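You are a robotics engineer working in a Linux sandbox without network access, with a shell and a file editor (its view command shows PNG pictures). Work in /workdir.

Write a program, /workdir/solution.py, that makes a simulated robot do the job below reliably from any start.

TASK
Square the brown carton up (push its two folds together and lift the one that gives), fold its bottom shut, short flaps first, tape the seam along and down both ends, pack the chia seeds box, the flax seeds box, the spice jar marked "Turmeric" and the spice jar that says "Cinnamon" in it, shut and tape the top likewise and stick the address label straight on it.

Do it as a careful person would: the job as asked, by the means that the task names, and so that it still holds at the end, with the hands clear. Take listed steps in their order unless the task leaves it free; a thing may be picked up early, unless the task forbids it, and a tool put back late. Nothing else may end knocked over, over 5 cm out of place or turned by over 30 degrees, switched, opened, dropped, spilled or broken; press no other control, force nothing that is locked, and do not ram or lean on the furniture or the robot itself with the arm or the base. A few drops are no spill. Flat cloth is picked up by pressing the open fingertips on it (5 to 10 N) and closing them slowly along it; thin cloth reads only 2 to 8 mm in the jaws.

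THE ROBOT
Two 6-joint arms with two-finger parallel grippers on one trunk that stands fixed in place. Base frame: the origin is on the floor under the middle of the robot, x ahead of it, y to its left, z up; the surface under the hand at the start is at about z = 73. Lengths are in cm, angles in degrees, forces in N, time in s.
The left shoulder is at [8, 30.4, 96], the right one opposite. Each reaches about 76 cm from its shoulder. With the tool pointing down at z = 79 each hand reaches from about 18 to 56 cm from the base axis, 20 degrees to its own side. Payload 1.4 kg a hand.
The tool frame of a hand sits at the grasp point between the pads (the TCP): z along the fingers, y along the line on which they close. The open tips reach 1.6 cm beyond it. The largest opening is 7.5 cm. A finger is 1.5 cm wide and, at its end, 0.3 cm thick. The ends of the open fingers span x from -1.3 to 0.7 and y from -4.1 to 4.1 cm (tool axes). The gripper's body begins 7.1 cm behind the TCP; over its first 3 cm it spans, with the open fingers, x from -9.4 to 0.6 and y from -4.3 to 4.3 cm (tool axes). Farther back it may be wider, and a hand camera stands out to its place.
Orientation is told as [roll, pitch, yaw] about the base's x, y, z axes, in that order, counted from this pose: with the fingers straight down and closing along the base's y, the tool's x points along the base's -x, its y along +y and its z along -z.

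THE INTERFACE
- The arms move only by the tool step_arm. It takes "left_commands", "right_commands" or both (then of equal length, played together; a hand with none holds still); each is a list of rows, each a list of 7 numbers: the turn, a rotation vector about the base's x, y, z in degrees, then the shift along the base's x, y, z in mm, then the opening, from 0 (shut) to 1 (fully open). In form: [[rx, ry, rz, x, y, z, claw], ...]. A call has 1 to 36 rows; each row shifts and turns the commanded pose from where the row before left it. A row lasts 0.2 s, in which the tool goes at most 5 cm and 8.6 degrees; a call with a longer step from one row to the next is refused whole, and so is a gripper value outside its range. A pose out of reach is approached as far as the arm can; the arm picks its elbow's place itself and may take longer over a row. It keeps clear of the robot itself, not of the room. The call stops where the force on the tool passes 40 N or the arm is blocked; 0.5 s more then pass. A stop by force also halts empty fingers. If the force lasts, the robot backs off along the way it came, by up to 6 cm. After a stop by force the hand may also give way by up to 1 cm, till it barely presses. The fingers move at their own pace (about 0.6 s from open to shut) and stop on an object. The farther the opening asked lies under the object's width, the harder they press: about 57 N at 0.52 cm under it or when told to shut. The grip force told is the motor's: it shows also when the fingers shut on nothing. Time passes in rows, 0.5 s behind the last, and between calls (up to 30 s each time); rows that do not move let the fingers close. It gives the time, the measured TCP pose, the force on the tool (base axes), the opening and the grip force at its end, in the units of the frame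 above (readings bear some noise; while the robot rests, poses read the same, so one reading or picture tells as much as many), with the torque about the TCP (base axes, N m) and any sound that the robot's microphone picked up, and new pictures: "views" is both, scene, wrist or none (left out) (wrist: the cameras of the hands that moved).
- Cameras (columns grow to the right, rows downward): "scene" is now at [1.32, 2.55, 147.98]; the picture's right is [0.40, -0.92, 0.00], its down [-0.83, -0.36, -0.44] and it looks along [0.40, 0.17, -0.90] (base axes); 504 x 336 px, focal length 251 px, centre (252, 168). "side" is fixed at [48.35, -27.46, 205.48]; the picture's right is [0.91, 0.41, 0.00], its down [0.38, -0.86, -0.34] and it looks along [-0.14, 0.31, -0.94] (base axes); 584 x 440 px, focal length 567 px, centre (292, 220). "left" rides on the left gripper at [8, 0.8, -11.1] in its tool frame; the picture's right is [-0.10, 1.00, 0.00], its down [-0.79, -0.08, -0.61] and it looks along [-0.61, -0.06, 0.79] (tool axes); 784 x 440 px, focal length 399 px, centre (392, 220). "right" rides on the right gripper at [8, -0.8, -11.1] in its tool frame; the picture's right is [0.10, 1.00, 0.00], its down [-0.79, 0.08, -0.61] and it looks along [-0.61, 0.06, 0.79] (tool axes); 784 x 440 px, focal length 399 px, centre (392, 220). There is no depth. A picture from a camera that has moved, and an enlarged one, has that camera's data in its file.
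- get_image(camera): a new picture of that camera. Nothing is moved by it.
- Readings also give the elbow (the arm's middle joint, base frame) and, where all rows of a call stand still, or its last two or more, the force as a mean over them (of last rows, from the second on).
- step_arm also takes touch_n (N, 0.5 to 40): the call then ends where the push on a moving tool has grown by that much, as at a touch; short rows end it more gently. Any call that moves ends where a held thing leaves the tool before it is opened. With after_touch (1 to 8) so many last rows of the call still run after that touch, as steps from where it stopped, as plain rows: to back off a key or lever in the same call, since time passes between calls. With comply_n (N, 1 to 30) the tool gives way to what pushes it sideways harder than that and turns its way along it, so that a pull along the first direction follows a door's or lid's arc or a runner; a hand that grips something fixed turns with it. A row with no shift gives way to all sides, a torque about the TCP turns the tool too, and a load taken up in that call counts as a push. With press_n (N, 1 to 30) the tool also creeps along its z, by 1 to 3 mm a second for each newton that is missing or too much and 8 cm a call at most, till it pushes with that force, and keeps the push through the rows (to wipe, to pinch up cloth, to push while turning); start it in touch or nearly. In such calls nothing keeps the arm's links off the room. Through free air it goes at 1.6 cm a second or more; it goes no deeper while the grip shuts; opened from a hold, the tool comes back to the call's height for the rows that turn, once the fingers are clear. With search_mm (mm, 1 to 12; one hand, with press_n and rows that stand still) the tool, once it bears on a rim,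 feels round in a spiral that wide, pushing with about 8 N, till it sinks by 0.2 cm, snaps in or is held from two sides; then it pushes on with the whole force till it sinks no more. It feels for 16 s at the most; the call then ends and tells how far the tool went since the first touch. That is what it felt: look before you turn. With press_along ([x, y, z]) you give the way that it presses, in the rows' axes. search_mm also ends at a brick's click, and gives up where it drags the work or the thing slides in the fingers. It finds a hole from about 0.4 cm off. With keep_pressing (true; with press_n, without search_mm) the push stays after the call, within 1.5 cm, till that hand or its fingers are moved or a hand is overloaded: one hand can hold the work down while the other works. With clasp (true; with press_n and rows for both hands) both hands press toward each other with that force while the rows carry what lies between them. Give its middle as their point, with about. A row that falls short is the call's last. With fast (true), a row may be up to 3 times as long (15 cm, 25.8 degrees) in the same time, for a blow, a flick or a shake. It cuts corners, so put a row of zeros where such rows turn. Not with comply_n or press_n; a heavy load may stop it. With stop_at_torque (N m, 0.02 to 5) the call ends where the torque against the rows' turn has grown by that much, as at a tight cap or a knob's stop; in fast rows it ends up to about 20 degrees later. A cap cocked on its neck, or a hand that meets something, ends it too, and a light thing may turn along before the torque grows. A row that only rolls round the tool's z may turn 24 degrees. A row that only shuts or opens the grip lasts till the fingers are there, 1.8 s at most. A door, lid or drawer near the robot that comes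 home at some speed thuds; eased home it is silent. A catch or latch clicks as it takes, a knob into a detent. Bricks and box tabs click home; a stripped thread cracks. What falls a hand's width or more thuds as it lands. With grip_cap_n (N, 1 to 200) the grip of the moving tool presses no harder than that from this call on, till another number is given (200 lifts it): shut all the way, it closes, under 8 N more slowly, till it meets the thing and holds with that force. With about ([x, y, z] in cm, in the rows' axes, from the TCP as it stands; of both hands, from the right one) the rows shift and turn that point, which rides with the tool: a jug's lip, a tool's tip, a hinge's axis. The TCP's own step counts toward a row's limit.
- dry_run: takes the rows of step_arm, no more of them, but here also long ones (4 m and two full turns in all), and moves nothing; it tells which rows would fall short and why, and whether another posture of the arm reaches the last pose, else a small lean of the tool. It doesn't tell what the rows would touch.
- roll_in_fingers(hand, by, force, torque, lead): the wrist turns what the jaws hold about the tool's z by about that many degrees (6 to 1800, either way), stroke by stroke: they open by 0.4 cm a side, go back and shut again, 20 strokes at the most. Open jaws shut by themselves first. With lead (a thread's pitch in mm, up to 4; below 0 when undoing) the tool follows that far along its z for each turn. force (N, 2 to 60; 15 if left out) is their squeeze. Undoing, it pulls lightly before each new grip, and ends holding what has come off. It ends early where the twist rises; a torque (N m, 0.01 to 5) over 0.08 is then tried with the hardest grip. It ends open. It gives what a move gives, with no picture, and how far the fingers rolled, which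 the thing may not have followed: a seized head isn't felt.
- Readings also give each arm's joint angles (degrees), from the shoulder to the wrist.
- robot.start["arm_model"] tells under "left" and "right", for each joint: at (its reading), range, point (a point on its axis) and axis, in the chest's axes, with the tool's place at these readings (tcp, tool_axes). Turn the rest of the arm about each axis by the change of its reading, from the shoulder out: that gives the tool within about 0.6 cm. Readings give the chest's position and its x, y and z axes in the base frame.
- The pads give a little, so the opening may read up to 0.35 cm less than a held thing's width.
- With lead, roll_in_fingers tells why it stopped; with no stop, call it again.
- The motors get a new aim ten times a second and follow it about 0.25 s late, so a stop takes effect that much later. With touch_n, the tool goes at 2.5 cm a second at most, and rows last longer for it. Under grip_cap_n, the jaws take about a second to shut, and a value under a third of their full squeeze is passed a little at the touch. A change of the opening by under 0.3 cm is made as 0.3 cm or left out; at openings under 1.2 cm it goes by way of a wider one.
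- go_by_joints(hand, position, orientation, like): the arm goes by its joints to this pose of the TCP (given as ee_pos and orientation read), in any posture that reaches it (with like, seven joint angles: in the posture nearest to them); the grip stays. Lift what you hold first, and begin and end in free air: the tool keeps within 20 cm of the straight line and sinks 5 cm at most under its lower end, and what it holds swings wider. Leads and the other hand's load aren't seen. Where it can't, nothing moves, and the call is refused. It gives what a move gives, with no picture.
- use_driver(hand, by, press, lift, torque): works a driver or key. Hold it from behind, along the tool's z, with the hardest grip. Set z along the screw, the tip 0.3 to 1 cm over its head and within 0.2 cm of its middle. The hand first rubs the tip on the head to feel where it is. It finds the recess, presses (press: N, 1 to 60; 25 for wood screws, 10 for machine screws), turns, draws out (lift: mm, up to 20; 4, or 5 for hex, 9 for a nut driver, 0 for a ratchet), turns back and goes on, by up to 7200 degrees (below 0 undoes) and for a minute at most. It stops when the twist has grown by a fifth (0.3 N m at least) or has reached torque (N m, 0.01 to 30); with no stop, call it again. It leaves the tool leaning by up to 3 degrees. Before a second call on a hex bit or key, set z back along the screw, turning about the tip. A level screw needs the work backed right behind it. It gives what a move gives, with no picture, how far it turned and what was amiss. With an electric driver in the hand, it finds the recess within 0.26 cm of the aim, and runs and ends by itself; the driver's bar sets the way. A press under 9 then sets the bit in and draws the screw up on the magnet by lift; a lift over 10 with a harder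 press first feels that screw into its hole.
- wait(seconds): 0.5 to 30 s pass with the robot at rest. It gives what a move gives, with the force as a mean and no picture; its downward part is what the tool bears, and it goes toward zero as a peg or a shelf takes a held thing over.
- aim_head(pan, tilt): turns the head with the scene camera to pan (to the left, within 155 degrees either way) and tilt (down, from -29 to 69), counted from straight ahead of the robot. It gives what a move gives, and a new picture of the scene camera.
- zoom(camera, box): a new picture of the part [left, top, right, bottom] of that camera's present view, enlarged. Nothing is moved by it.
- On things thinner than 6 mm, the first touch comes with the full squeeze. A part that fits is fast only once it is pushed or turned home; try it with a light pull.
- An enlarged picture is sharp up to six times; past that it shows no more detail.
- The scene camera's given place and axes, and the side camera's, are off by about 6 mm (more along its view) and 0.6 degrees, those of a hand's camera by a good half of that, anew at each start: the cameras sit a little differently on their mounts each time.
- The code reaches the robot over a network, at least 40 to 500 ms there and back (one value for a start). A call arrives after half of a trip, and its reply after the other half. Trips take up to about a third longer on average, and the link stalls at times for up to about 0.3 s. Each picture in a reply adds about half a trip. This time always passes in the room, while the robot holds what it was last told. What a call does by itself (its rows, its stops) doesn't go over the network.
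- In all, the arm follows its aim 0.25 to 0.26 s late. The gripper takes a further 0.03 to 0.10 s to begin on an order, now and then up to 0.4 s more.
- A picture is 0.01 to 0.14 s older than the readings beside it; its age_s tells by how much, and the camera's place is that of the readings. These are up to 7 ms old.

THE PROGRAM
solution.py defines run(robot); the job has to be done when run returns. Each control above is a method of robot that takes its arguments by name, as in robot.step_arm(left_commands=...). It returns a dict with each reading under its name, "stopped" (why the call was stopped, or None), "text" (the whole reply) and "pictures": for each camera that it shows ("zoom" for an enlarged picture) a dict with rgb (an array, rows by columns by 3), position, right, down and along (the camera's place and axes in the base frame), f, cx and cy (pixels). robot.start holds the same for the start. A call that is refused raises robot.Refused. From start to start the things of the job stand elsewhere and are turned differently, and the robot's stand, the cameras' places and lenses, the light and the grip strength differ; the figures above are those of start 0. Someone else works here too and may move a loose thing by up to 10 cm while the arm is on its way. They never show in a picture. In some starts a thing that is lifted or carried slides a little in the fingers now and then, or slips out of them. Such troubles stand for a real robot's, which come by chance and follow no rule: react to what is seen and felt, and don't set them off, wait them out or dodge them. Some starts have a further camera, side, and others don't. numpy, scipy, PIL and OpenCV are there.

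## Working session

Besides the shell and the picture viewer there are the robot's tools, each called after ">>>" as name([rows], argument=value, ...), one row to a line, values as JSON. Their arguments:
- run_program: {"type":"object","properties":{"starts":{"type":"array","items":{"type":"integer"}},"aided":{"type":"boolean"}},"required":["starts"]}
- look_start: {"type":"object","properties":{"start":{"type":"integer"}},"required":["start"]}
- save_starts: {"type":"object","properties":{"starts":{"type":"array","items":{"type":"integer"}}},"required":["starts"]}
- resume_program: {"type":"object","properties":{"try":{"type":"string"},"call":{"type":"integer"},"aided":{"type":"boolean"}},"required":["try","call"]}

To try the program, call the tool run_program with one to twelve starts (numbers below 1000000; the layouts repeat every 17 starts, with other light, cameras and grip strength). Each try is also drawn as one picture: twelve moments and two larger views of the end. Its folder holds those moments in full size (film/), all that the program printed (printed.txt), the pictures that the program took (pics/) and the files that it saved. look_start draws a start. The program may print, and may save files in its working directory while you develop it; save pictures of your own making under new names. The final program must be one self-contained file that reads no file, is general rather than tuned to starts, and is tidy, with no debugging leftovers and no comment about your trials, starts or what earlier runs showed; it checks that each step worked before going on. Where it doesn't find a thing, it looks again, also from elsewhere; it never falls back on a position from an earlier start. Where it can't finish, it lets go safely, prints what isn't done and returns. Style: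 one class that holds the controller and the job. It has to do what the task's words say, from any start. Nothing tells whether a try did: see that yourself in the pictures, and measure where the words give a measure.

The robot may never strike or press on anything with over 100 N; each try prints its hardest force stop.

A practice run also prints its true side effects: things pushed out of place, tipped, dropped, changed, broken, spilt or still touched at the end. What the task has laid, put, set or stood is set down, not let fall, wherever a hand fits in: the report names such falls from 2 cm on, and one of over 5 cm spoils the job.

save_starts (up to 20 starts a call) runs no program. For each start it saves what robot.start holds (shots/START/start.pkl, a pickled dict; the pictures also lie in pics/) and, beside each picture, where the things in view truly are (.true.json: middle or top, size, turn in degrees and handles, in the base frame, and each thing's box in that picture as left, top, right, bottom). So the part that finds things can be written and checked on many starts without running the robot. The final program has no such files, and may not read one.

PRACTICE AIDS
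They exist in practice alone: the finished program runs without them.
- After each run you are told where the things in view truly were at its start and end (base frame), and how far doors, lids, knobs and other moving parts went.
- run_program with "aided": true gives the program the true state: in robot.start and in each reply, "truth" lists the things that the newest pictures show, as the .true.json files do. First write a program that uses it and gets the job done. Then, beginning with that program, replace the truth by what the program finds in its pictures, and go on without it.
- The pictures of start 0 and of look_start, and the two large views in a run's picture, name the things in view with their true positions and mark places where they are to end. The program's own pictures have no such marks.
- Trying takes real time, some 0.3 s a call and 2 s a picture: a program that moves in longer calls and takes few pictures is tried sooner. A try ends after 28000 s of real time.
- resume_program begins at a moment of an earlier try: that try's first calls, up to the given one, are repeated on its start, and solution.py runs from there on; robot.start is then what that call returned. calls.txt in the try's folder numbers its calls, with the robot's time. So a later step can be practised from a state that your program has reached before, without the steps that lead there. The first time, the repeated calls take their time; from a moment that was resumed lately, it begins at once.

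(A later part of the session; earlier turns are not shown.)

View /workdir/view/a.png

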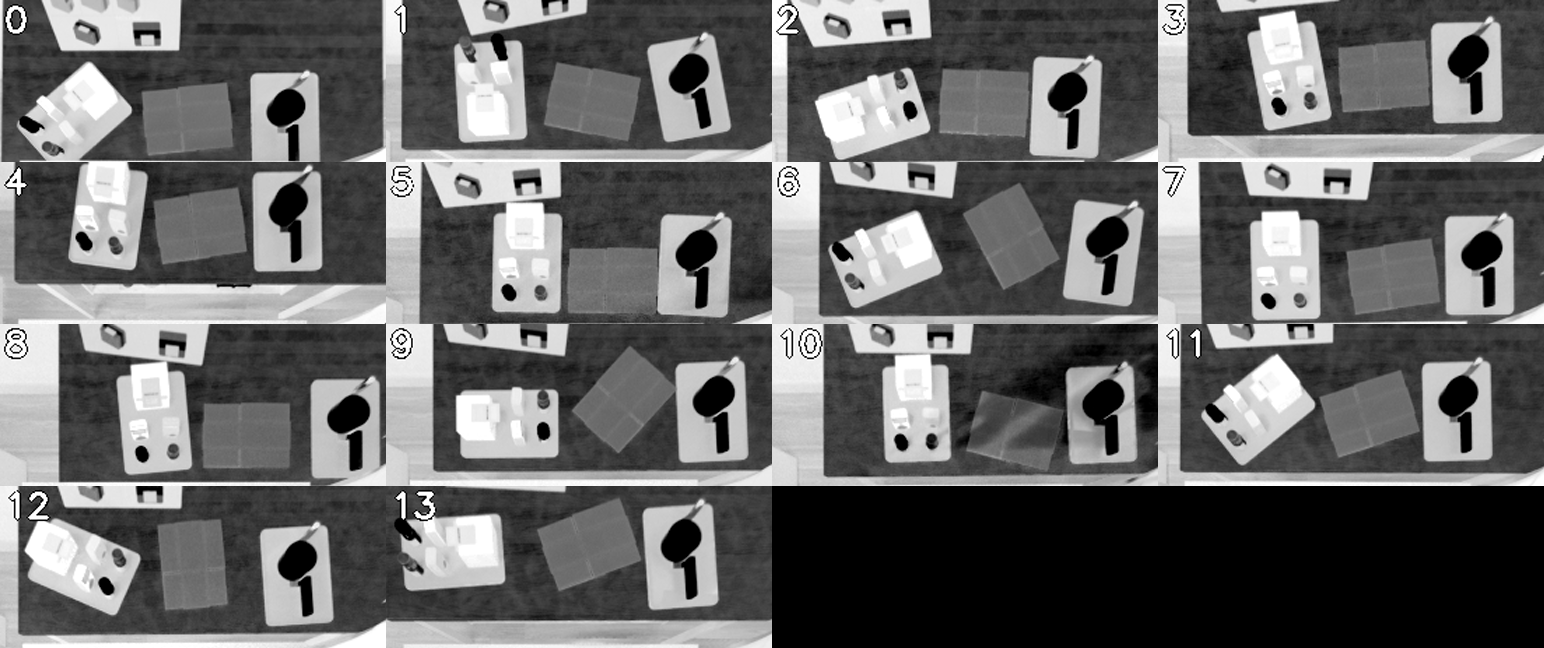

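```bash
cd /workdir && python3 - <<'E'
import re
p='src/e_calibrate.py'; s=open(p).read()
s=s.replace("        self.debug = values * spread, [(float(np.median(left_over[which == k])) if (which == k).any() else 9, int((which == k).sum())) for k in range(len(views))]\n","")
s=s.replace("(image[..., 1] - self.wood) / .57","(image[..., 1] - self.wood[1]) / .57")
open(p,'w').write(s)
p='src/c_control.py'; s=open(p).read()
s=s.replace("        self.carton = None\n        self.things = {}\n","        self.carton = None\n        self.things = {}\n        self.wood = None\n        self.table_edge = None\n")
open(p,'w').write(s)
E
cat > src/f_survey.py <<'E'

    # ------------------------------------------------------------ finding things

    def take_tone_of_wood(self, picture):
        image = top_view(picture, table_grid((24, -70), (72, 45), .5, TABLE))
        self.wood = np.nanmedian(image[abs(image[..., 1] - np.nanpercentile(image[..., 1], 30)) < .06], 0)

    def find_furniture(self, picture):
        """The trays, the table's near edge and the card that stands behind the goods."""
        points = table_grid((16, -80), (80, 60), .5, TABLE + .3)
        image = top_view(picture, points)
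        paleness = self.paleness(image)
        places = best_places(np.where(np.isfinite(paleness), (abs(paleness - .1) > .45) - .5, 0), points, TRAY_SIZE, 2, 1.5)
        fits = [fit_model([picture], tray_model, place, (1.5, 1.5, 4)) for place in places]
        if min(quality for _, quality in fits) < .2:
            raise Trouble('did not find the trays')
        self.solids['trays'] = [tray_model(values)[1][0] for values, _ in sorted(fits, key=lambda fit: -fit[0][1])]
        off_trays = np.min([box_distance(points, tray) for tray in self.solids['trays']], 0) > 1
        lane = abs(points[0, :, 1] + 18) < 12
        bare = (abs(paleness[:, lane] - .1) < .4).mean(1) > .6
        self.table_edge = points[np.flatnonzero(~bare[:50]).max(initial=0) + 1, 0, 0]
        bright = (paleness > .7) & (image[..., 0] > self.wood[0] - .1) & off_trays & (abs(points[..., 1] - 12) < 18)
        bright = cv2.morphologyEx((bright & (points[..., 0] > 50)).astype(np.uint8), cv2.MORPH_OPEN, np.ones((3, 3)))
        foot = points[bright.argmax(0), np.arange(bright.shape[1])][bright.any(0)]
        self.solids['card'] = []
        if len(foot) > 20:
            half = len(foot) // 2
            steps = foot[half:2 * half] - foot[:half]
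            slope = np.median(steps[:, 0] / steps[:, 1])
            frame = standing(np.median(foot[:, 0] - slope * foot[:, 1]), 0, -math.degrees(math.atan(slope)))
            self.solids['card'] = [box(frame, (-.5, foot[0, 1] - 3, 0), (25, 50, 30))]

    def find_flat_carton(self, picture):
        points = table_grid((18, -60), (76, 20), .4, TABLE + .8)
        paleness = self.paleness(top_view(picture, points))
        evidence = np.where(paleness > .65, -.1, paleness.clip(-.2, .4))
        guesses = [(x - WIDTH / 2 * cos(yaw - half_turn), y - WIDTH / 2 * sin(yaw - half_turn), yaw - half_turn)
                   for x, y, yaw in best_places(evidence, points, (LENGTH + WIDTH, HEIGHT + 2 * FLAP), 2)
                   for half_turn in (0, 180)]
        values, quality = fit_best([picture], lambda v: outline(carton_panels(lying_carton(*v, 2)).values()), guesses,
                                   (1, 1, 4), keep=2)
        if quality < .2:
            raise Trouble('did not find the carton')
        self.carton = lying_carton(*values, 2)

    def find_gun(self, picture):
        points = table_grid((18, -80), (76, -20), .4, GUN_LEVEL + 2)
        orange = (self.paleness(top_view(picture, points)) < -.6).astype(np.float32)
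        (x, y, _), = best_places(orange, points, (9, 9), 1, yaws=[0])
        guesses = [(x - 2.5 * cos(yaw), y - 2.5 * sin(yaw), yaw) for yaw in range(-60, 61, 12)]
        values, quality = fit_best([picture], lying_gun_model, guesses, (1, 1, 5))
        if quality < .35:
            raise Trouble('did not find the tape gun')
        self.things['tape gun'] = values
        self.solids['tape gun'] = [box(standing(*values, GUN_LEVEL), *ends) for ends in (
            ((-3, -4.8, -2.9), (8, 6.2, 2.9)), ((-15.4, -3, -1.4), (-3, -1, 1.4)), ((7, -6.3, -2.9), (15.4, 0, 2.9)))]

    def find_thing(self, name, picture):
        """Looks for one of the goods, or for the label, on and around their tray."""
        size, level, tone, model = THINGS[name]
        middle = self.solids['trays'][0][0][:2, 3]
        points = table_grid(middle - 27, middle + 27, .3, level)
        image = top_view(picture, points) - self.wood
        likeness = -np.minimum(np.linalg.norm((image - tone) * (.8, 1, 2), axis=-1), .7)
        others = [solid for other in THINGS if other != name for solid in self.solids.get(other, [])]
        for solid in others:
            likeness[box_distance(points - Z, solid) < .3] = -.7
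        likeness = np.where(box_distance(points * (1, 1, 0) + TABLE * Z, self.solids['trays'][0]) < 8, likeness, -.7)
        picture, found = dict(picture, solids=others), []
        for x, y, yaw in best_places(np.nan_to_num(likeness, nan=-.7), points, size, 3, 1.2, range(0, 180, 10)):
            guesses = [(x, y)] if model is jar_model else [(x, y, yaw), (x, y, yaw + (180 if name == 'label' else 25))]
            values, quality = fit_best([picture], model, guesses, (.8, .8, 12)[:len(guesses[0])], 1, (.4, .25, .15, .08))
            top = np.linalg.norm(points[..., :2] - values[:2], axis=-1) < 1.5
            found.append((quality + np.nanmedian(likeness[top]), values))
        quality, values = max(found, key=lambda fit: fit[0])
        if quality < -.1:
            raise Trouble('did not find the ' + name)
        self.things[name] = values
        self.solids[name] = [slab(standing(*values, 0, TRAY_FLOOR), (4.1, 4.1), 7.3)] if model is jar_model else model(values)[1]
        return found
E
cat > /tmp/t7.py <<'E'
import sys; sys.path.insert(0,'/workdir')
from S import *
ims=[]
for s in map(int,sys.argv[1:]):
    o=latest(s,'overview'); t=time.time(); T=truth(s); b=Dev(Still(s))
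    b.take_tone_of_wood(o); b.find_furniture(o); b.find_flat_carton(o); b.find_gun(o)
    out=''
    for n in THINGS:
        f=b.find_thing(n,o); v=b.things[n]; key={'label':'address label'}.get(n,'spice jar' if 'jar' in n else n)
        c=min(T.get(key,[{'centre':[0,0],'yaw':0}]),key=lambda t:np.linalg.norm(v[:2]-t['centre'][:2]))
        out+=f" |{n[:4]} {(v[:2]-c['centre'][:2]).round(1)} {wrap(v[2]-c['yaw']-(90 if n=='label' else 0),180) if len(v)>2 else 0:.0f} q"+','.join('%.2f'%q for q in sorted([q for q,_ in f])[::-1][:2])
    print(s,b.table_edge,[c[0][:2,3].round() for c in b.solids['card']],out,'%.0fs'%(time.time()-t))
    P=table_grid((12,-75),(80,60),.25,73.4); im=o['rgb'].copy()
    for k,g in b.solids.items():
        if k in('table','robot','room','unknown'): continue
        for e in outline(g)[0] if g else []:
            u=project(o,e).astype(int); cv2.line(im,tuple(u[0].tolist()),tuple(u[1].tolist()),(0,255,255),1)
    ims.append(label(sample(im,project(o,P))[::-1,::-1].copy(),s))
sheet(ims,3,1)
E
python3 /tmp/t7.py 0 1 2 3 4 5 6 7 8 9 10 11 12 13
```

```text
0 18.5 [array([70., 21.])]  |labe [-0.6  0.6] -0 q0.48,0.07 |chia [-0.7  0.5] 2 q0.03,-0.06 |flax [29.7  1.2] 75 q0.00,-0.04 |turm [-0.7  0.4] 0 q0.34,0.22 |cinn [-0.7  0.4] 0 q0.37,-0.07 3sTraceback (most recent call last):
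  File "/tmp/t7.py", line 9, in <module>
    f=b.find_thing(n,o); v=b.things[n]; key={'label':'address label'}.get(n,'spice jar' if 'jar' in n else n)
  File "/tmp/S_src.py", line 1005, in find_thing
    raise Trouble('did not find the ' + name)
S.Trouble: did not find the cinnamon jar
```

View /workdir/view/a.png

```text
The path /workdir/view/a.png does not exist. Please provide a valid path.
```

```bash
cd /workdir && cat > /tmp/t8.py <<'E'
import sys; sys.path.insert(0,'/workdir')
from S import *
ims=[]
for s in range(14):
    o=latest(s,'overview'); T=truth(s); b=Dev(Still(s)); b.take_tone_of_wood(o); out=''
    for n,key in (('chia seeds box',)*2,('flax seeds box',)*2,('turmeric jar','spice jar'),('turmeric jar','spice jar')):
        if key not in T: continue
        t=T[key].pop(0) if T[key] else None
        if not t: continue
        size,level,tone,model=THINGS[n]; g=[*t['centre'][:2],t['yaw']][:2 if 'jar' in n else 3]
        v,q=fit_model([o],model,g,(1,1,4)[:len(g)],(.4,.25,.15,.08))
        P=table_grid(v[:2]-1.2,v[:2]+1.2,.15,level); a=np.nanmean(top_view(o,P),(0,1))-b.wood
        out+=f' |{n[:4]} q{q:.2f} {a}'
        if s in (0,1,6,10,13): ims.append(cv2.resize(draw(o,model,v,crop=2),(200,200)))
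    print(s,out)
sheet(ims,8,1)
E
python3 /tmp/t8.py
```

```text
0  |chia q0.42 [ 0.17  0.86 -0.36] |flax q0.25 [ 0.56  0.7  -0.02] |turm q0.42 [ 0.13 -0.85  0.51] |turm q0.43 [-0.31  0.06 -0.08]
1  |chia q0.38 [ 0.25  0.87 -0.37] |flax q0.33 [ 0.71  0.71 -0.05] |turm q0.44 [ 0.21 -0.79  0.47] |turm q0.42 [-0.25  0.14 -0.08]
2  |chia q0.42 [ 0.19  0.92 -0.42] |flax q0.32 [ 0.69  0.73 -0.03] |turm q0.50 [ 0.16 -0.96  0.56] |turm q0.40 [-0.36  0.02 -0.06]
3  |chia q0.43 [ 0.28  0.89 -0.41] |flax q0.40 [ 0.76  0.71 -0.05] |turm q0.40 [ 0.3  -0.88  0.53] |turm q0.38 [-0.24 -0.   -0.07]
4  |chia q0.39 [ 0.21  0.85 -0.39] |flax q0.32 [ 0.62  0.68 -0.05] |turm q0.42 [ 0.27 -0.53  0.38] |turm q0.39 [-0.25  0.03 -0.09]
5  |chia q0.44 [ 0.31  0.87 -0.39] |flax q0.41 [ 0.73  0.7  -0.04] |turm q0.43 [ 0.18 -0.97  0.55] |turm q0.40 [-0.33  0.03 -0.07]
6  |chia q0.42 [ 0.33  0.85 -0.34] |flax q0.31 [ 0.74  0.71 -0.04] |turm q0.45 [ 0.24 -0.79  0.47] |turm q0.42 [-0.22  0.07 -0.08]
7  |chia q0.36 [ 0.33  0.89 -0.38] |flax q0.38 [ 0.79  0.72 -0.04] |turm q0.50 [ 0.28 -0.85  0.52] |turm q0.42 [-0.2   0.1  -0.08]
8  |chia q0.39 [ 0.24  0.84 -0.39] |flax q0.31 [ 0.67  0.65 -0.04] |turm q0.48 [ 0.19 -0.82  0.49] |turm q0.38 [-0.29  0.05 -0.07]
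9  |chia q0.38 [ 0.25  0.88 -0.41] |flax q0.31 [ 0.74  0.69 -0.03] |turm q0.44 [ 0.22 -0.91  0.53] |turm q0.41 [-0.29  0.01 -0.07]
10  |chia q0.36 [ 0.33  0.82 -0.29] |flax q0.34 [ 0.71  0.66 -0.04] |turm q0.42 [ 0.35 -0.9   0.5 ] |turm q0.39 [ 0.   -0.13 -0.07]
11  |chia q0.38 [ 0.3   0.87 -0.33] |flax q0.26 [ 0.7   0.7  -0.02] |turm q0.40 [ 0.14 -0.81  0.47] |turm q0.39 [-0.34  0.07 -0.08]
12  |chia q0.35 [ 0.24  0.88 -0.38] |flax q0.27 [ 0.67  0.7  -0.02] |turm q0.42 [ 0.22 -0.87  0.51] |turm q0.40 [-0.3   0.04 -0.06]
13  |chia q0.45 [ 0.01  0.86 -0.4 ] |flax q0.37 [ 0.52  0.67 -0.06] |turm q0.44 [-0.01 -0.77  0.44] |turm q0.36 [-0.42  0.04 -0.09]
```

View /workdir/view/a.png

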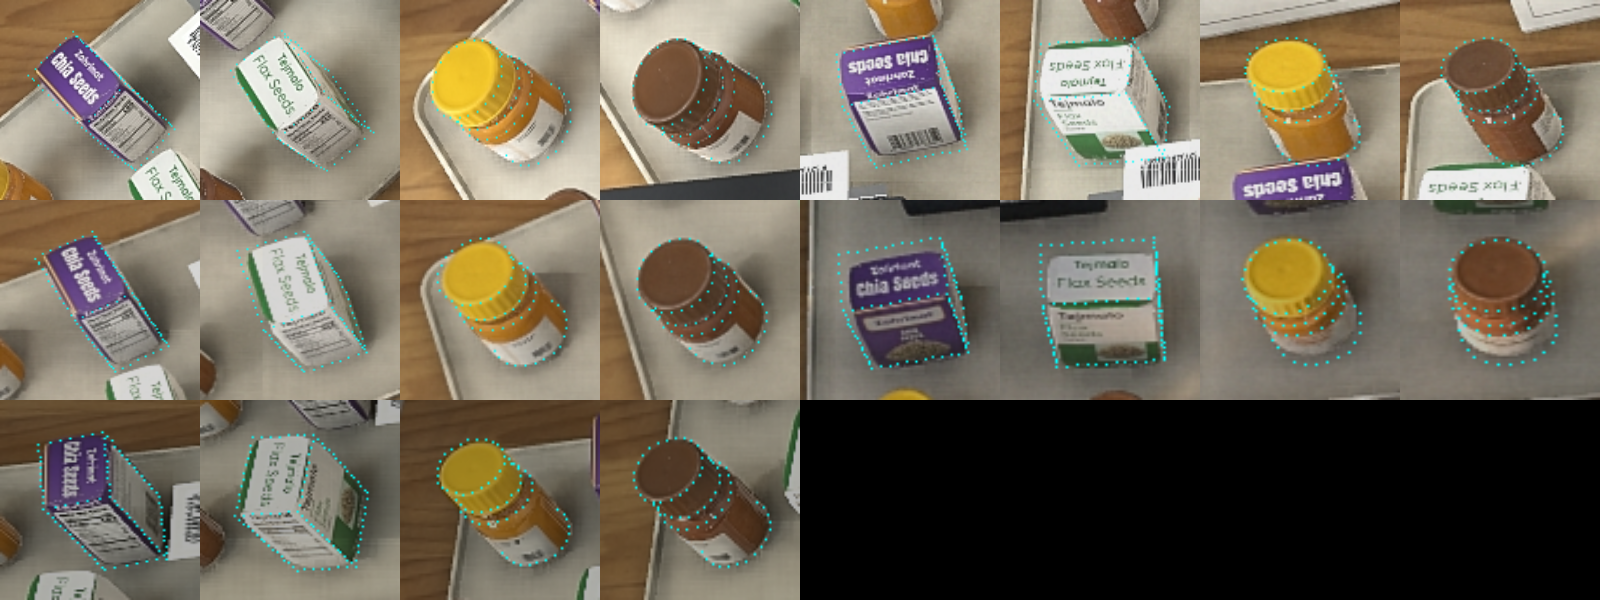

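```bash
cd /workdir && python3 - <<'E'
p='src/f_survey.py'; s=open(p).read()
s=s.replace("""        image = top_view(picture, points) - self.wood
        likeness = -np.minimum(np.linalg.norm((image - tone) * (.8, 1, 2), axis=-1), .7)
""","""        image = cv2.GaussianBlur(top_view(picture, points) - self.wood, (0, 0), 1.5)
        likeness = -np.minimum(np.linalg.norm((image - tone) * (.6, 1, 2), axis=-1), .7)
""")
s=s.replace("""            top = np.linalg.norm(points[..., :2] - values[:2], axis=-1) < 1.5
            found.append((quality + np.nanmedian(likeness[top]), values))
""","""            top = np.nanmean(image[np.linalg.norm(points[..., :2] - values[:2], axis=-1) < 1.3], 0)
            found.append((quality - .6 * np.linalg.norm((top - tone) * (.5, 1, 2)), values))
""").replace("if quality < -.1:","if quality < -.2:").replace("points, size, 3, 1.2, range(0, 180, 10))","points, size, 4, 1.2, range(0, 180, 10))")
s=s.replace("""        for solid in others:
            likeness[box_distance(points - Z, solid) < .3] = -.7
""","""        others += self.solids['card']
        likeness[hidden(picture['position'], points.reshape(-1, 3) - Z, others).reshape(likeness.shape)] = -.7
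""")
open(p,'w').write(s)
p='src/b_models.py'; s=open(p).read()
s=s.replace("return outline([slab(standing(*values, TRAY_FLOOR), PACKET_SIZE, GOODS_HEIGHT)])","return outline([slab(standing(*values, TRAY_FLOOR), np.subtract(PACKET_SIZE, .2), GOODS_HEIGHT - .1)])")
s=s.replace("""    'flax seeds box': (PACKET_SIZE, TRAY_FLOOR + GOODS_HEIGHT, (.77, .7, -.03), packet_model),
    'turmeric jar': ((3.4, 3.4), TRAY_FLOOR + 7.3, (.22, -.87, .52), jar_model),
    'cinnamon jar': ((3.4, 3.4), TRAY_FLOOR + 7.3, (-.26, .05, -.07), jar_model)}""","""    'turmeric jar': ((3.4, 3.4), TRAY_FLOOR + 7.3, (.2, -.85, .5), jar_model),
    'cinnamon jar': ((3.4, 3.4), TRAY_FLOOR + 7.3, (-.28, .04, -.08), jar_model),
    'flax seeds box': (PACKET_SIZE, TRAY_FLOOR + GOODS_HEIGHT, (.7, .7, -.04), packet_model)}""").replace("(.24, .85, -.35)","(.24, .87, -.38)").replace("(.78, .69, -.07)","(.7, .69, -.07)")
open(p,'w').write(s)
E
python3 /tmp/t7.py 0 1 2 3 4 5 6 7 8 9 10 11 12 13
```

```text
0 18.5 [array([70., 21.])]  |labe [-0.6  0.6] -0 q0.52,0.18 |chia [-0.6  0.6] 1 q0.45,0.34 |turm [-0.7  0.4] 0 qnan,0.39 |cinn [-0.7  0.4] 0 q0.40,0.14 |flax [10.1  4.1] -85 q0.17,0.10 3s
1 22.5 [array([77., 23.])]  |labe [-0.   0.7] -0 q0.56,0.20 |chia [-0.3  0.6] 2 q0.44,0.44 |turm [-0.2  0.8] 0 q0.35,0.35 |cinn [-3.6 -1.1] 0 q0.13,0.04 |flax [15.5 -2.2] 5 q0.14,0.12 3s
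2 18.5 [array([73., 26.])]  |labe [-1.3  0.7] 1 q0.56,0.15 |chia [-1.2  0.6] 2 q0.47,0.47 |turm [-1.3  0.5] 0 q0.46,-1.20 |cinn [-1.8  0.5] 0 q0.32,-0.02 |flax [ 15.4 -14.8] 81 q0.17,0.06 3s
3 28.0 [array([86., 22.])]  |labe [0.6 0.3] 1 q0.50,0.16 |chia [0.6 0.4] 2 q0.52,0.21 |turm [0.  0.1] 0 q0.32,0.31 |cinn [0.  0.2] 0 q0.31,0.02 |flax [10.8 15.7] -81 q0.10,0.09 3s
4 32.5 [array([91., 23.])]  |labe [0.3 1.1] 0 q0.41,0.29 |chia [0.4 1.1] 1 q0.44,0.16 |turm [0.2 1. ] 0 q0.15,0.09 |cinn [0.1 1. ] 0 q0.37,0.05 |flax [ 26.1 -13.4] -36 q0.13,0.08 3s/tmp/S_src.py:1001: RuntimeWarning: Mean of empty slice
  top = np.nanmean(image[np.linalg.norm(points[..., :2] - values[:2], axis=-1) < 1.3], 0)
Traceback (most recent call last):
  File "/tmp/t7.py", line 9, in <module>
    f=b.find_thing(n,o); v=b.things[n]; key={'label':'address label'}.get(n,'spice jar' if 'jar' in n else n)
  File "/tmp/S_src.py", line 1005, in find_thing
    raise Trouble('did not find the ' + name)
S.Trouble: did not find the chia seeds box
```

View /workdir/view/a.png

```text
The path /workdir/view/a.png does not exist. Please provide a valid path.
```

```bash
cd /workdir && python3 - <<'E'
p='src/f_survey.py'; s=open(p).read()
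a=s.index("    def find_thing(")
s=s[:a]+'''    def find_thing(self, name, picture):
        """Looks for one of the goods, or for the label, on and around their tray."""
        size, level, tone, model = THINGS[name]
        tray = self.solids['trays'][0]
        points = table_grid(tray[0][:2, 3] - 27, tray[0][:2, 3] + 27, .3, level)
        others = [solid for other in (*THINGS, 'card') if other != name for solid in self.solids.get(other, [])]
        image = cv2.GaussianBlur(top_view(picture, points), (0, 0), 1.2)
        image[hidden(picture['position'], points.reshape(-1, 3) - 3 * Z, others).reshape(image.shape[:2])] = np.nan
        off_tray = box_distance(points * (1, 1, 0) + TABLE * Z, tray)
        pale = image[(off_tray < .1) & (abs(self.paleness(image) - 1) < .3)]
        unlike = np.linalg.norm((image - np.median(pale, 0) - tone) * (.6, 1, 2), axis=-1)
        likeness = np.nan_to_num(1 - unlike / min(.5, np.linalg.norm(np.multiply(tone, (.6, 1, 2))))).clip(0, 1) * (off_tray < 8)
        found = []
        for x, y, yaw in best_places(likeness, points, size, 4, 1.2, range(0, 180, 10)):
            guesses = [(x, y)] if model is jar_model else [(x, y, yaw + more) for more in (0, 180 if name == 'label' else 30)]
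            values, quality = fit_best([dict(picture, solids=others)], model, guesses, (.8, .8, 15)[:len(guesses[0])], 1,
                                       (.4, .25, .15, .08))
            top = np.linalg.norm(points[..., :2] - values[:2], axis=-1) < 1.4
            found.append((quality + .3 * likeness[top].sum() / (top.sum() + 1), values))
        quality, values = max(found, key=lambda fit: fit[0])
        if quality < .3:
            raise Trouble('did not find the ' + name)
        self.things[name] = values
        self.solids[name] = [slab(standing(*values, 0, TRAY_FLOOR), (4.1, 4.1), 7.3)] if model is jar_model else model(values)[1]
        return found
'''
open(p,'w').write(s)
p='src/b_models.py'; s=open(p).read()
s=s.replace("(.7, .69, -.07)","(.2, .12, -.02)").replace("(.24, .87, -.38)","(-.3, .3, -.33)").replace("(.2, -.85, .5)","(-.32, -1.4, .55)").replace("(-.28, .04, -.08)","(-.8, -.52, -.03)").replace("(.7, .7, -.04)","(.2, .13, .01)").replace("against the table's wood","against the tray's")
open(p,'w').write(s)
E
sed -i 's/^        f=b.find_thing(n,o); v/        try: f=b.find_thing(n,o)\n        except Trouble as e: out+=str(e); continue\n        v/' /tmp/t7.py; python3 /tmp/t7.py 0 1 2 3 4 5 6 7 8 9 10 11 12 13
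```

```text
0 18.5 [array([70., 21.])]  |labe [-0.6  0.6] -0 q0.63,0.33 |chia [-0.6  0.6] 1 q0.69,0.61 |turm [-0.7  0.4] 0 q0.64,0.25 |cinn [-0.7  0.4] 0 q0.64,0.45 |flax [-0.6  0.6] 0 q0.51,0.27 4s
1 22.5 [array([77., 23.])]  |labe [-0.   0.7] -0 q0.75,0.42 |chia [-0.3  0.6] 2 q0.70,0.70 |turm [-0.2  0.8] 0 q0.64,0.64 |cinn [-3.5 -1. ] 0 q0.40,0.31 |flax [-1.5  1.7] -88 q0.41,0.26 3s
2 18.5 [array([73., 26.])]  |labe [-1.3  0.7] 1 q0.71,0.56 |chia [-1.2  0.6] 2 q0.68,0.68 |turm [-1.3  0.5] 0 q0.70,0.13 |cinn [-1.8  0.5] 0 q0.59,0.59 |flax [-1.2  0.8] 2 q0.55,0.34 3s
3 28.0 [array([86., 22.])]  |labe [0.5 0.3] 1 q0.66,0.40 |chia [0.6 0.4] 1 q0.74,0.34 |turm [0.  0.1] 0 q0.55,0.54 |cinn [0.  0.2] 0 q0.55,0.32 |flax [0.6 0.2] 0 q0.65,0.41 3s
4 32.5 [array([91., 23.])]  |labe [0.3 1.1] 0 q0.60,0.50 |chia [0.4 1. ] 0 q0.67,0.67 |turm [0.2 1. ] 0 q0.45,0.39 |cinn [0.1 1. ] 0 q0.58,0.30 |flax [0.3 1. ] -0 q0.65,0.33 3s
5 18.5 [array([74., 23.])]  |labe [ 1.8 35.4] -0 q0.37,0.35did not find the chia seeds boxdid not find the turmeric jardid not find the cinnamon jar |flax [ 9.3 49.2] 6 q0.40,0.26 3s
6 21.0 [array([79., 19.])]  |labe [-1.5 -0.5] 0 q0.69,0.35 |chia [-1.7 -0.6] 1 q0.65,0.65 |turm [-2.2 -1. ] 0 q0.56,0.18 |cinn [-1.7 -0.6] 0 q0.65,0.44 |flax [-1.6 -0.5] 0 q0.61,0.61 4s
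7 19.0 [array([77., 20.])]  |labe [-1.   1.1] 2 q0.69,0.41 |chia [-1.1  0.9] 3 q0.67,0.67 |turm [-1.3  0.5] 0 q0.74,0.15 |cinn [-1.1  0.6] 0 q0.67,0.33 |flax [-0.9  0.9] 2 q0.74,0.30 3sTraceback (most recent call last):
  File "/tmp/t7.py", line 6, in <module>
    b.take_tone_of_wood(o); b.find_furniture(o); b.find_flat_carton(o); b.find_gun(o)
                                                                        ~~~~~~~~~~^^^
  File "/tmp/S_src.py", line 981, in find_gun
    raise Trouble('did not find the tape gun')
S.Trouble: did not find the tape gun
```

```bash
cd /workdir && python3 - <<'E'
p='src/f_survey.py'; s=open(p).read()
s=s.replace("points.reshape(-1, 3) - 3 * Z","points.reshape(-1, 3) - .6 * Z")
s=s.replace("""        places = best_places(np.where(np.isfinite(paleness), (abs(paleness - .1) > .45) - .5, 0), points, TRAY_SIZE, 2, 1.5)
        fits = [fit_model([picture], tray_model, place, (1.5, 1.5, 4)) for place in places]
        if min(quality for _, quality in fits) < .2:
            raise Trouble('did not find the trays')
        self.solids['trays'] = [tray_model(values)[1][0] for values, _ in sorted(fits, key=lambda fit: -fit[0][1])]
""","""        places = best_places(np.where(np.isfinite(paleness), (abs(paleness - .1) > .45) - .5, 0), points, TRAY_SIZE, 5, 1.5)
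        fits = [fit_model([picture], tray_model, place, (1.5, 1.5, 4)) for place in places if 25 < place[0] < 64]
        self.solids['trays'] = []
        for side in (1, -1):
            values, quality = max((fit for fit in fits if side * (fit[0][1] + 18) > 0), key=lambda f: f[1], default=(0, 0))
            if quality < .25:
                raise Trouble('did not find the trays')
            self.solids['trays'] += tray_model(values)[1]
""")
open(p,'w').write(s)
E
sed -i 's/b.find_gun(o)/b.things["g"]=0\n    try: b.find_gun(o)\n    except Trouble as e: print(e)/' /tmp/t7.py; python3 /tmp/t7.py 1 4 5 8 9 10 11 12 13
```

```text
1 22.5 [array([77., 23.])]  |labe [-0.   0.7] -0 q0.75,0.42 |chia [-0.3  0.6] 2 q0.70,0.70 |turm [-0.2  0.8] 0 q0.64,0.64 |cinn [-3.5 -1. ] 0 q0.40,0.32 |flax [-1.5  1.7] -88 q0.41,0.26 3s
4 32.5 [array([91., 23.])]  |labe [0.3 1.1] 0 q0.60,0.50 |chia [0.4 1. ] 0 q0.67,0.67 |turm [0.2 1. ] 0 q0.45,0.39 |cinn [0.1 1. ] 0 q0.59,0.30 |flax [0.3 1. ] -0 q0.66,0.38 3s
5 18.5 [array([74., 23.])]  |labe [-1.  -0.8] -0 q0.55,0.39 |chia [-1.  -0.7] 1 q0.71,0.71 |turm [-1.5 -0.9] 0 q0.61,0.61 |cinn [-1.5 -0.8] 0 q0.59,0.29 |flax [-1.  -0.7] 1 q0.60,0.48 3s
did not find the tape gun
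8 19.5 [array([78., 19.])]  |labe [0.  0.2] 0 q0.61,0.44 |chia [0.2 0.2] -0 q0.72,0.72 |turm [0.  0.1] 0 q0.70,0.09 |cinn [-0.2  0.2] 0 q0.63,0.36 |flax [0.2 0.2] -1 q0.61,0.38 3s
9 23.5 [array([80., 19.])]  |labe [ 0.7 -0.3] -0 q0.59,0.31 |chia [ 0.8 -0.2] 1 q0.70,0.70 |turm [ 0.5 -0.2] 0 q0.67,0.14 |cinn [ 0.5 -0.1] 0 q0.67,0.61 |flax [ 0.7 -0.2] 1 q0.60,0.60 4s
10 22.0 [array([78., 21.])]  |labe [-2.  -0.9] 1 q0.68,0.49 |chia [-1.8 -1.2] 2 q0.59,0.59 |turm [-1.7 -1.3] 0 q0.61,0.15 |cinn [-1.6 -0.9] 0 q0.53,0.34 |flax [-1.5 -0.8] 4 q0.60,0.44 3s
11 23.0 [array([80., 23.])]  |labe [ 0.2 -1.1] 0 q0.62,0.36 |chia [ 0.2 -1.6] -7 q0.57,0.47 |turm [-0.2 -1.6] 0 q0.61,0.57 |cinn [ 0.2 -1.4] 0 q0.64,0.45 |flax [ 0.2 -1.2] -0 q0.56,0.29 3s
12 23.0 [array([81., 21.])]  |labe [-0.1  0. ] -0 q0.55,0.33 |chia [0.1 0.2] -2 q0.63,0.63 |turm [-0.4 -0.1] 0 q0.63,0.63 |cinn [-0.7  0.1] 0 q0.57,0.34 |flax [-0.   0.3] 1 q0.57,0.28 4sTraceback (most recent call last):
  File "/tmp/t7.py", line 6, in <module>
    b.take_tone_of_wood(o); b.find_furniture(o); b.find_flat_carton(o); b.things["g"]=0
                            ~~~~~~~~~~~~~~~~^^^
  File "/tmp/S_src.py", line 947, in find_furniture
    raise Trouble('did not find the trays')
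S.Trouble: did not find the trays
```

View /workdir/view/a.png

```text
The path /workdir/view/a.png does not exist. Please provide a valid path.
```

```bash
cd /workdir && cat > /tmp/t8.py <<'E'
import sys; sys.path.insert(0,'/workdir')
from S import *
ims=[]
o=latest(8,'overview'); b=Dev(Still(8)); b.take_tone_of_wood(o)
points = table_grid((18, -80), (76, -20), .4, GUN_LEVEL + 2)
orange = (b.paleness(top_view(o, points)) < -.6).astype(np.float32)
print(best_places(orange, points, (9, 9), 2, yaws=[0]),truth(8).get('red tape gun'))
v,q=fit_model([o],lying_gun_model,(38,-63.5,0),(1,1,5)); print(v,q); ims.append(draw(o,lying_gun_model,v))
o=latest(13,'overview'); b=Dev(Still(13)); b.take_tone_of_wood(o)
points = table_grid((16, -80), (80, 60), .5, TABLE + .3); paleness = b.paleness(top_view(o, points))
for p in best_places(np.where(np.isfinite(paleness), (abs(paleness - .1) > .45) - .5, 0), points, TRAY_SIZE, 5, 1.5): print(p,fit_model([o], tray_model, p, (1.5, 1.5, 4)))
o=latest(1,'overview'); T=truth(1); t=T['flax seeds box'][0]; g=[*t['centre'][:2],t['yaw']]; print(g)
v,q=fit_model([o],packet_model,g,(.8,.8,15),(.4,.25,.15,.08)); print(v,q); ims.append(cv2.resize(draw(o,packet_model,v,crop=9),None,fx=2,fy=2))
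sheet(ims,2,1)
E
python3 /tmp/t8.py
```

```text
[array([ 40.4, -58. ,   0. ]), array([ 27.2, -66. ,   0. ])] None
[ 39.19 -62.82   0.06] 0.5320707827338977
[ 16. -43.   0.] (array([ 15.42, -42.78,  -0.02]), np.float64(0.17898546885345587))
[16.  -6.5  0. ] (array([15.4 , -7.51,  0.  ]), np.float64(0.21377083387247953))
[16.  13.5  0. ] (array([15.39, 14.05,  0.04]), np.float64(0.17309427376345415))
[16. 33.  0.] (array([15.37, 33.13,  0.07]), np.float64(0.20611278006448147))
[16.  55.5  0. ] (array([15.35, 55.88,  0.11]), np.float64(0.1755724568548919))
[46.8, 27.3, 88.0]
[46.68 28.05 87.68] 0.4485816666830173
```

View /workdir/view/a.png

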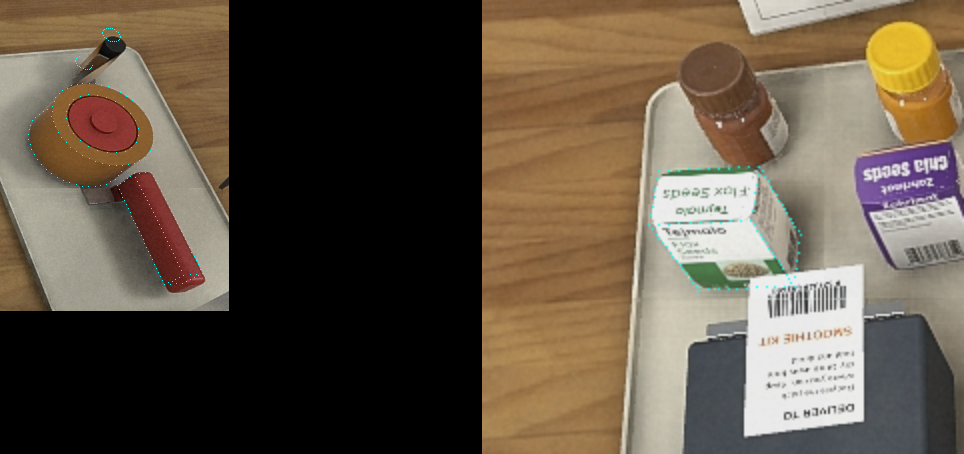

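```bash
cd /workdir && python3 - <<'E'
p='src/f_survey.py'; s=open(p).read()
s=s.replace("""        lane = abs(points[0, :, 1] + 18) < 12
        bare = (abs(paleness[:, lane] - .1) < .4).mean(1) > .6
        self.table_edge = points[np.flatnonzero(~bare[:50]).max(initial=0) + 1, 0, 0]
""","")
s=s.replace("""        places = best_places(np.where(np.isfinite(paleness), (abs(paleness - .1) > .45) - .5, 0), points, TRAY_SIZE, 5, 1.5)
""","""        bare = (abs(paleness[:, abs(points[0, :, 1] + 18) < 12] - .1) < .4).mean(1) > .6
        self.table_edge = points[np.flatnonzero(~bare[:50]).max(initial=0) + 1, 0, 0]
        on_table = np.isfinite(paleness) & (points[..., 0] > self.table_edge)
        places = best_places(np.where(on_table, (abs(paleness - .1) > .45) - .5, -.3), points, TRAY_SIZE, 6, 1.5)
""")
s=s.replace(".4, GUN_LEVEL + 2)",".4, GUN_LEVEL)").replace("(x - 2.5 * cos(yaw), y - 2.5 * sin(yaw), yaw)","(*(x, y) - apply(turn(Z, yaw), ROLL)[:2], yaw)").replace("lying_gun_model, guesses, (1, 1, 5))","lying_gun_model, guesses, (1.5, 1.5, 5))").replace("points, (9, 9), 1, yaws","points, (11, 11), 1, yaws")
s=s.replace("""        for x, y, yaw in best_places(likeness, points, size, 4, 1.2, range(0, 180, 10)):
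            guesses = [(x, y)] if model is jar_model else [(x, y, yaw + more) for more in (0, 180 if name == 'label' else 30)]
            values, quality = fit_best([dict(picture, solids=others)], model, guesses, (.8, .8, 15)[:len(guesses[0])], 1,
""","""        for x, y, yaw in best_places(likeness, points, size, 8 if model is jar_model else 3, 1.2, range(0, 180, 10)):
            turns = (0, 180) if name == 'label' else (0, 45, 90, 135)
            guesses = [(x, y)] if model is jar_model else [(x, y, yaw + more) for more in turns]
            values, quality = fit_best([dict(picture, solids=others)], model, guesses, (1, 1, 15)[:len(guesses[0])], 2,
""")
open(p,'w').write(s)
p='src/b_models.py'; s=open(p).read()
a=s.index("    'turmeric jar'"); 
s=s[:a]+"""    'flax seeds box': (PACKET_SIZE, TRAY_FLOOR + GOODS_HEIGHT, (.2, .13, .01), packet_model),
    'turmeric jar': ((3.4, 3.4), TRAY_FLOOR + 7.3, (-.32, -1.4, .55), jar_model),
    'cinnamon jar': ((3.4, 3.4), TRAY_FLOOR + 7.3, (-.8, -.52, -.03), jar_model)}
"""
open(p,'w').write(s)
E
python3 /tmp/t7.py 0 1 2 8 11 13; cat > /tmp/t8.py <<'E'
import sys; sys.path.insert(0,'/workdir')
from S import *
ims=[]
def m(v):
    f=standing(*v[:3],GUN_LEVEL)
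    return joined(drum(f@shift(ROLL),5.42,-2.43,2.43),drum(f@shift(ROLL),3.85,-2.45,2.45),drum(f@shift((v[3],v[4],0)),1.,-2.68,2.68),outline([box(f,(v[5],v[7]-1,-1.4),(v[6],v[7]+1,1.4))]))
for s in (3,4,5,10,12,13):
    o=latest(s,'overview'); b=Dev(Still(s)); b.__dict__.update({k:v for k,v in fetch(f'/tmp/cal{s}').items() if k=='head_error'}); o=seen_from(o,camera_pose(o)@b.head_error)
    b.take_tone_of_wood(o); b.find_gun(o); g=b.things['tape gun']
    v,q=fit_model([o],m,[*g,13.5,-5.25,-16,-4,-2],(.3,.3,2,1,.7,1,1,.3)); print(s,v,q,[(t['centre'],t['yaw']) for t in truth(s).get('red tape gun',[])])
    ims.append(draw(o,m,v))
sheet(ims[:4],4,1.5)
E
python3 /tmp/t8.py
```

```text
0 18.5 [array([70., 21.])]  |labe [-0.6  0.6] -0 q0.62,0.27 |chia [-0.6  0.6] 1 q0.69,0.69 |flax [-0.6  0.6] 0 q0.52,0.30 |turm [-0.7  0.4] 0 q0.64,0.64 |cinn [-0.7  0.4] 0 q0.63,0.63 4s
1 22.5 [array([77., 23.])]  |labe [-0.   0.7] -0 q0.75,0.42 |chia [-0.3  0.6] 2 q0.70,0.70 |flax [-0.1  0.8] -0 q0.67,0.32 |turm [-0.2  0.8] 0 q0.64,0.64 |cinn [-3.7 -1.1] 0 q0.41,0.31 4s
2 18.5 [array([73., 26.])]  |labe [-1.3  0.7] 1 q0.71,0.56 |chia [-1.2  0.6] 2 q0.68,0.68 |flax [-1.2  0.8] 2 q0.55,0.28 |turm [-1.3  0.5] 0 q0.69,0.31 |cinn [-1.8  0.5] 0 q0.59,0.59 4s
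8 19.5 [array([78., 19.])]  |labe [0.  0.2] 0 q0.61,0.44 |chia [0.2 0.2] -0 q0.72,0.72 |flax [0.2 0.2] -1 q0.61,0.38 |turm [0.  0.1] 0 q0.70,0.37 |cinn [-0.2  0.2] 0 q0.63,0.36 4s
11 23.0 [array([80., 23.])]  |labe [ 0.2 -1.1] 0 q0.62,0.36 |chia [ 0.2 -1.6] -7 q0.58,0.58 |flax [ 0.2 -1.2] -0 q0.56,0.30 |turm [-0.1 -1.6] 0 q0.62,0.62 |cinn [ 0.2 -1.4] 0 q0.64,0.64 4s
13 28.0 [array([88., 20.])]  |labe [1.2 1.2] 0 q0.63,0.32 |chia [1.1 1.3] 3 q0.65,0.62 |flax [ 6.7 -0.1] 38 q0.32,0.24 |turm [1.4 1.8] 0 q0.61,0.61 |cinn [0.9 1.5] 0 q0.56,0.39 4sTraceback (most recent call last):
  File "/tmp/t8.py", line 8, in <module>
    o=latest(s,'overview'); b=Dev(Still(s)); b.__dict__.update({k:v for k,v in fetch(f'/tmp/cal{s}').items() if k=='head_error'}); o=seen_from(o,camera_pose(o)@b.head_error)
                                                                               ~~~~~^^^^^^^^^^^^^^^^
  File "/tmp/S_src.py", line 1029, in fetch
    def fetch(name): return unpack(pickle.load(open(name, 'rb')))
                                               ~~~~^^^^^^^^^^^^
FileNotFoundError: [Errno 2] No such file or directory: '/tmp/cal3'
```

View /workdir/view/a.png

```text
The path /workdir/view/a.png does not exist. Please provide a valid path.
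```

```bash
cd /workdir && python3 - <<'E'
p='src/b_vision.py'; s=open(p).read()
a=s.index("def edge_scorer("); b=s.index("def fit_model(")
s=s[:a]+'''def edge_points(picture, model, values, blur):
    """Points along the visible edges of a model, as a function of its values, and how well points fit those edges."""
    edges, solids = model(values)
    counts = np.ceil(np.linalg.norm(edges[:, 1] - edges[:, 0], axis=1) / max(.5, 1.5 * blur)).astype(int)
    which = np.repeat(np.arange(len(edges)), counts)
    share = np.concatenate([(np.arange(count) + .5) / count for count in counts])[:, None]
    points, direction = edges[which, 0] * (1 - share) + edges[which, 1] * share, unit(edges[which, 1] - edges[which, 0])
    depth = (points - picture['position']) @ picture['along']
    pixels = project(picture, points)
    tangent = (project(picture, points + .1 * direction) - pixels) * 10 * depth[:, None] / picture['f']
    seen = ((depth > 3) & (pixels > 2).all(1) & (pixels < np.array(picture['rgb'].shape[1::-1]) - 3).all(1)
            & ~hidden(picture['position'], points, solids + picture.get('solids', []), picture.get('balls')))
    weights = np.linalg.norm(tangent[seen], axis=1).clip(0, 1)
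    tangent = unit(tangent[seen])
    normal = np.stack([tangent[:, 1]**2 - tangent[:, 0]**2, -2 * tangent[:, 0] * tangent[:, 1]], -1)
    field, step = edge_field(picture, blur * picture['f'] / max(3, np.median(depth)))

    def points_at(other_values):
        lines = model(other_values)[0][which[seen]]
        return lines[:, 0] * (1 - share[seen]) + lines[:, 1] * share[seen]

    def score(moved_pixels):
        if not seen.any():
            return np.zeros(len(moved_pixels))
        return (sample(field, (moved_pixels + .5) / step - .5) * normal).sum(-1).clip(-.1, 1) @ weights

    return points_at, score, weights.sum()


def edge_scorer(picture, model, values, spread, blur):
    """A function that tells for many small changes of a model's values how well its edges fit, and its highest score."""
    points_at, score, weight = edge_points(picture, model, values, blur)
    pixels = project(picture, points_at(values))
    slopes = np.stack([project(picture, points_at(values + .02 * change)) - pixels for change in np.diag(spread)]) / .02
    return lambda changes: score(pixels + np.tensordot(changes, slopes, 1)), weight


def scan(picture, model, values, offsets):
    """How well a model's edges fit when it is shifted by each of many offsets."""
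    points_at, score, weight = edge_points(picture, model, values, .35)
    return score(project(picture, points_at(values).astype(np.float32) + offsets[:, None])) / (weight + 10)


'''+s[b:]
open(p,'w').write(s)
p='src/f_survey.py'; s=open(p).read()
a=s.index("    def find_thing(")
s=s[:a]+'''    def find_thing(self, name, picture):
        """Looks for one of the goods, or for the label, on and around their tray."""
        level, tone, model, yaws = THINGS[name]
        tray = self.solids['trays'][0]
        middle = tray[0][:2, 3]
        points = table_grid(middle - 28, middle + 28, .5, level)
        off_tray = box_distance(points * (1, 1, 0) + TABLE * Z, tray)
        image = cv2.GaussianBlur(top_view(picture, points), (0, 0), 1.4)
        image -= np.median(image[(off_tray < .1) & (abs(self.paleness(image) - 1) < .3)], 0)
        points, image = points[off_tray < 6], image[off_tray < 6]
        likeness = -.5 * np.nan_to_num(np.linalg.norm((image - tone) * (.4, 1, 2), axis=-1), nan=1)
        others = [solid for other in (*THINGS, 'card') if other != name for solid in self.solids.get(other, [])]
        for solid in others:
            likeness[box_distance(points - Z, solid) < 1] = -1
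        points, likeness = points[likeness > -.3], likeness[likeness > -.3]
        if not len(points):
            raise Trouble('did not find the ' + name)
        scores = np.array([scan(picture, model, np.r_[middle, yaw], points - (*middle, level)) for yaw in yaws]) + likeness
        found = []
        for _ in range(4):
            k, i = np.unravel_index(scores.argmax(), scores.shape)
            scores[abs(wrap(np.subtract(yaws, yaws[k]), len(yaws) * 15))[:, None] + 20 * np.linalg.norm(points - points[i], axis=1) < 45] = -9
            values, quality = fit_model([dict(picture, solids=others)], model, (*points[i, :2], yaws[k]), (.6, .6, 8), (.3, .15, .08))
            found.append((quality + likeness[i], values))
        quality, values = max(found, key=lambda fit: fit[0])
        if quality < .1:
            raise Trouble('did not find the ' + name)
        self.things[name] = values
        self.solids[name] = [slab(standing(*values, TRAY_FLOOR), (4.1, 4.1), 7.3)] if model is jar_model else model(values)[1]
        return found
'''
open(p,'w').write(s)
p='src/b_models.py'; s=open(p).read()
a=s.index("# For each thing"); 
s=s[:a]+"""# For each thing: the level of its top, the top's tones against the tray's, its model and the turns to try.
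THINGS = {
    'label': (LABEL_LEVEL, (.2, .12, -.02), feeder_model, range(0, 360, 15)),
    'chia seeds box': (TRAY_FLOOR + GOODS_HEIGHT, (-.3, .3, -.33), packet_model, range(0, 180, 15)),
    'flax seeds box': (TRAY_FLOOR + GOODS_HEIGHT, (.2, .13, .01), packet_model, range(0, 180, 15)),
    'turmeric jar': (TRAY_FLOOR + 7.3, (-.32, -1.4, .55), jar_model, [0]),
    'cinnamon jar': (TRAY_FLOOR + 7.3, (-.8, -.52, -.03), jar_model, [0])}
"""
open(p,'w').write(s)
E
python3 /tmp/t7.py 0 1 2 3 4 5 6 7 8 9 10 11 12 13; sed -i "s#/tmp/cal{s}'#/tmp/cal{s}.pkl'#" /tmp/t8.py; python3 /tmp/t8.py
```

```text
0 18.5 [array([70., 21.])]  |labe [-0.6  0.6] -0 q0.49,0.37 |chia [-0.6  0.6] 1 q0.41,0.22 |flax [-0.6  0.6] 0 q0.32,0.29 |turm [-0.7  0.4] -52 q0.38,-0.03 |cinn [-0.7  0.4] -34 q0.38,0.17 4s
1 22.5 [array([77., 23.])]  |labe [-0.   0.7] -0 q0.55,0.36 |chia [-0.2  0.6] 1 q0.45,0.42 |flax [-0.1  0.8] -0 q0.46,0.18 |turm [-0.1  0.8] 77 q0.35,0.16 |cinn [-0.2  0.7] -85 q0.36,0.15 4s
2 18.5 [array([73., 26.])]  |labe [-1.3  0.7] 1 q0.54,0.32 |chia [-1.2  0.6] 3 q0.44,0.41 |flax [-1.2  0.8] 2 q0.38,0.16 |turm [-1.3  0.5] -27 q0.44,0.23 |cinn [-1.2  0.7] -9 q0.37,0.19 4s
3 28.0 [array([86., 22.])]  |labe [0.6 0.3] 1 q0.50,0.36 |chia [0.6 0.4] 2 q0.49,0.48 |flax [0.6 0.2] -0 q0.49,0.25 |turm [0.5 0.3] 70 q0.35,-0.03 |cinn [0.5 0.3] 88 q0.34,0.14 4s
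4 32.5 [array([91., 23.])]  |labe [0.2 1.1] 0 q0.45,0.42 |chia [0.4 1. ] 0 q0.40,0.14 |flax [0.3 1. ] -0 q0.46,0.25 |turm [0.2 1. ] 87 q0.21,0.03 |cinn [0.1 1. ] -75 q0.33,0.21 4s
5 18.5 [array([74., 23.])]  |labe [-1.  -0.8] -0 q0.47,0.32 |chia [-1.  -0.7] 1 q0.45,0.40 |flax [-1.  -0.7] 1 q0.46,0.22 |turm [-1.3 -0.7] 81 q0.39,0.12 |cinn [-1.1 -0.8] -81 q0.36,0.09 4s
6 21.0 [array([79., 19.])]  |labe [-1.5 -0.5] 0 q0.51,0.51 |chia [-1.7 -0.6] 1 q0.37,0.36 |flax [-1.6 -0.5] 0 q0.44,0.24 |turm [-1.6 -0.4] -32 q0.38,0.02 |cinn [-1.7 -0.6] -14 q0.38,0.17 4s
7 19.0 [array([77., 20.])]  |labe [-1.1  1.1] 2 q0.48,0.33 |chia [-1.   0.9] 6 q0.40,0.40 |flax [-0.9  0.9] 2 q0.49,0.31 |turm [-1.3  0.5] 80 q0.48,0.21 |cinn [-1.1  0.6] -82 q0.38,0.07 4s
8 19.5 [array([78., 19.])]  |labe [0.1 0.2] 0 q0.45,0.32 |chia [0.2 0.2] -1 q0.45,0.44 |flax [0.2 0.2] -1 q0.40,0.30 |turm [0.  0.1] 75 q0.42,0.25 |cinn [-0.1  0.2] -87 q0.35,0.09 4s
9 23.5 [array([80., 19.])]  |labe [ 0.7 -0.3] -0 q0.43,0.32 |chia [ 0.8 -0.2] 1 q0.44,0.41 |flax [ 0.6 -0.2] 1 q0.38,0.22 |turm [ 0.5 -0.2] -10 q0.41,0.19 |cinn [ 0.6 -0.1] 8 q0.38,0.30 4s
10 22.0 [array([78., 21.])]  |labe [-2.  -0.9] 1 q0.48,0.37 |chia [-1.7 -1.2] 8 q0.29,0.28 |flax [-1.5 -0.8] 4 q0.40,0.25 |turm [-1.7 -1.3] 79 q0.36,0.13 |cinn [-1.6 -0.9] -83 q0.28,0.08 4s
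11 23.0 [array([80., 23.])]  |labe [ 0.2 -1.1] 0 q0.48,0.37 |chia [ 0.2 -1.6] -7 q0.32,0.20 |flax [ 0.2 -1.2] -0 q0.41,0.33 |turm [-0.1 -1.6] -50 q0.35,0.07 |cinn [ 0.2 -1.3] -31 q0.36,0.16 4s
12 23.0 [array([81., 21.])]  |labe [-0.1  0. ] -0 q0.41,0.34 |chia [0.1 0.2] -2 q0.37,0.36 |flax [-0.   0.3] 1 q0.39,0.21 |turm [-0.4 -0.1] 14 q0.38,0.15 |cinn [-0.7  0.1] 32 q0.30,0.20 4s
13 28.0 [array([88., 20.])]  |labe [1.2 1.2] 0 q0.51,0.35 |chia [0.9 1.2] 4 q0.38,0.37 |flax [1.  1.5] 1 q0.41,0.16 |turm [1.4 1.8] -14 q0.38,0.12 |cinn [0.9 1.6] 4 q0.31,0.15 4s
3 [ 51.37 -49.67   1.15  13.06  -5.33 -16.61  -3.64  -2.01] 0.6326413410287275 []
4 [ 56.14 -43.06   0.94  13.1   -5.29 -16.49  -3.59  -2.02] 0.6320038884228388 []
5 [ 40.1  -47.67  -3.34  12.96  -5.19 -16.33  -3.54  -2.  ] 0.6123471346390352 []
10 [ 45.09 -57.5    1.93  12.84  -5.16 -16.35  -3.58  -1.97] 0.6448604315690395 []
12 [ 44.61 -46.36   3.15  13.    -5.18 -16.43  -3.59  -2.02] 0.636747304475822 []
13 [ 49.81 -44.33   4.    12.98  -5.21 -16.42  -3.59  -2.02] 0.6534391880303906 []
```

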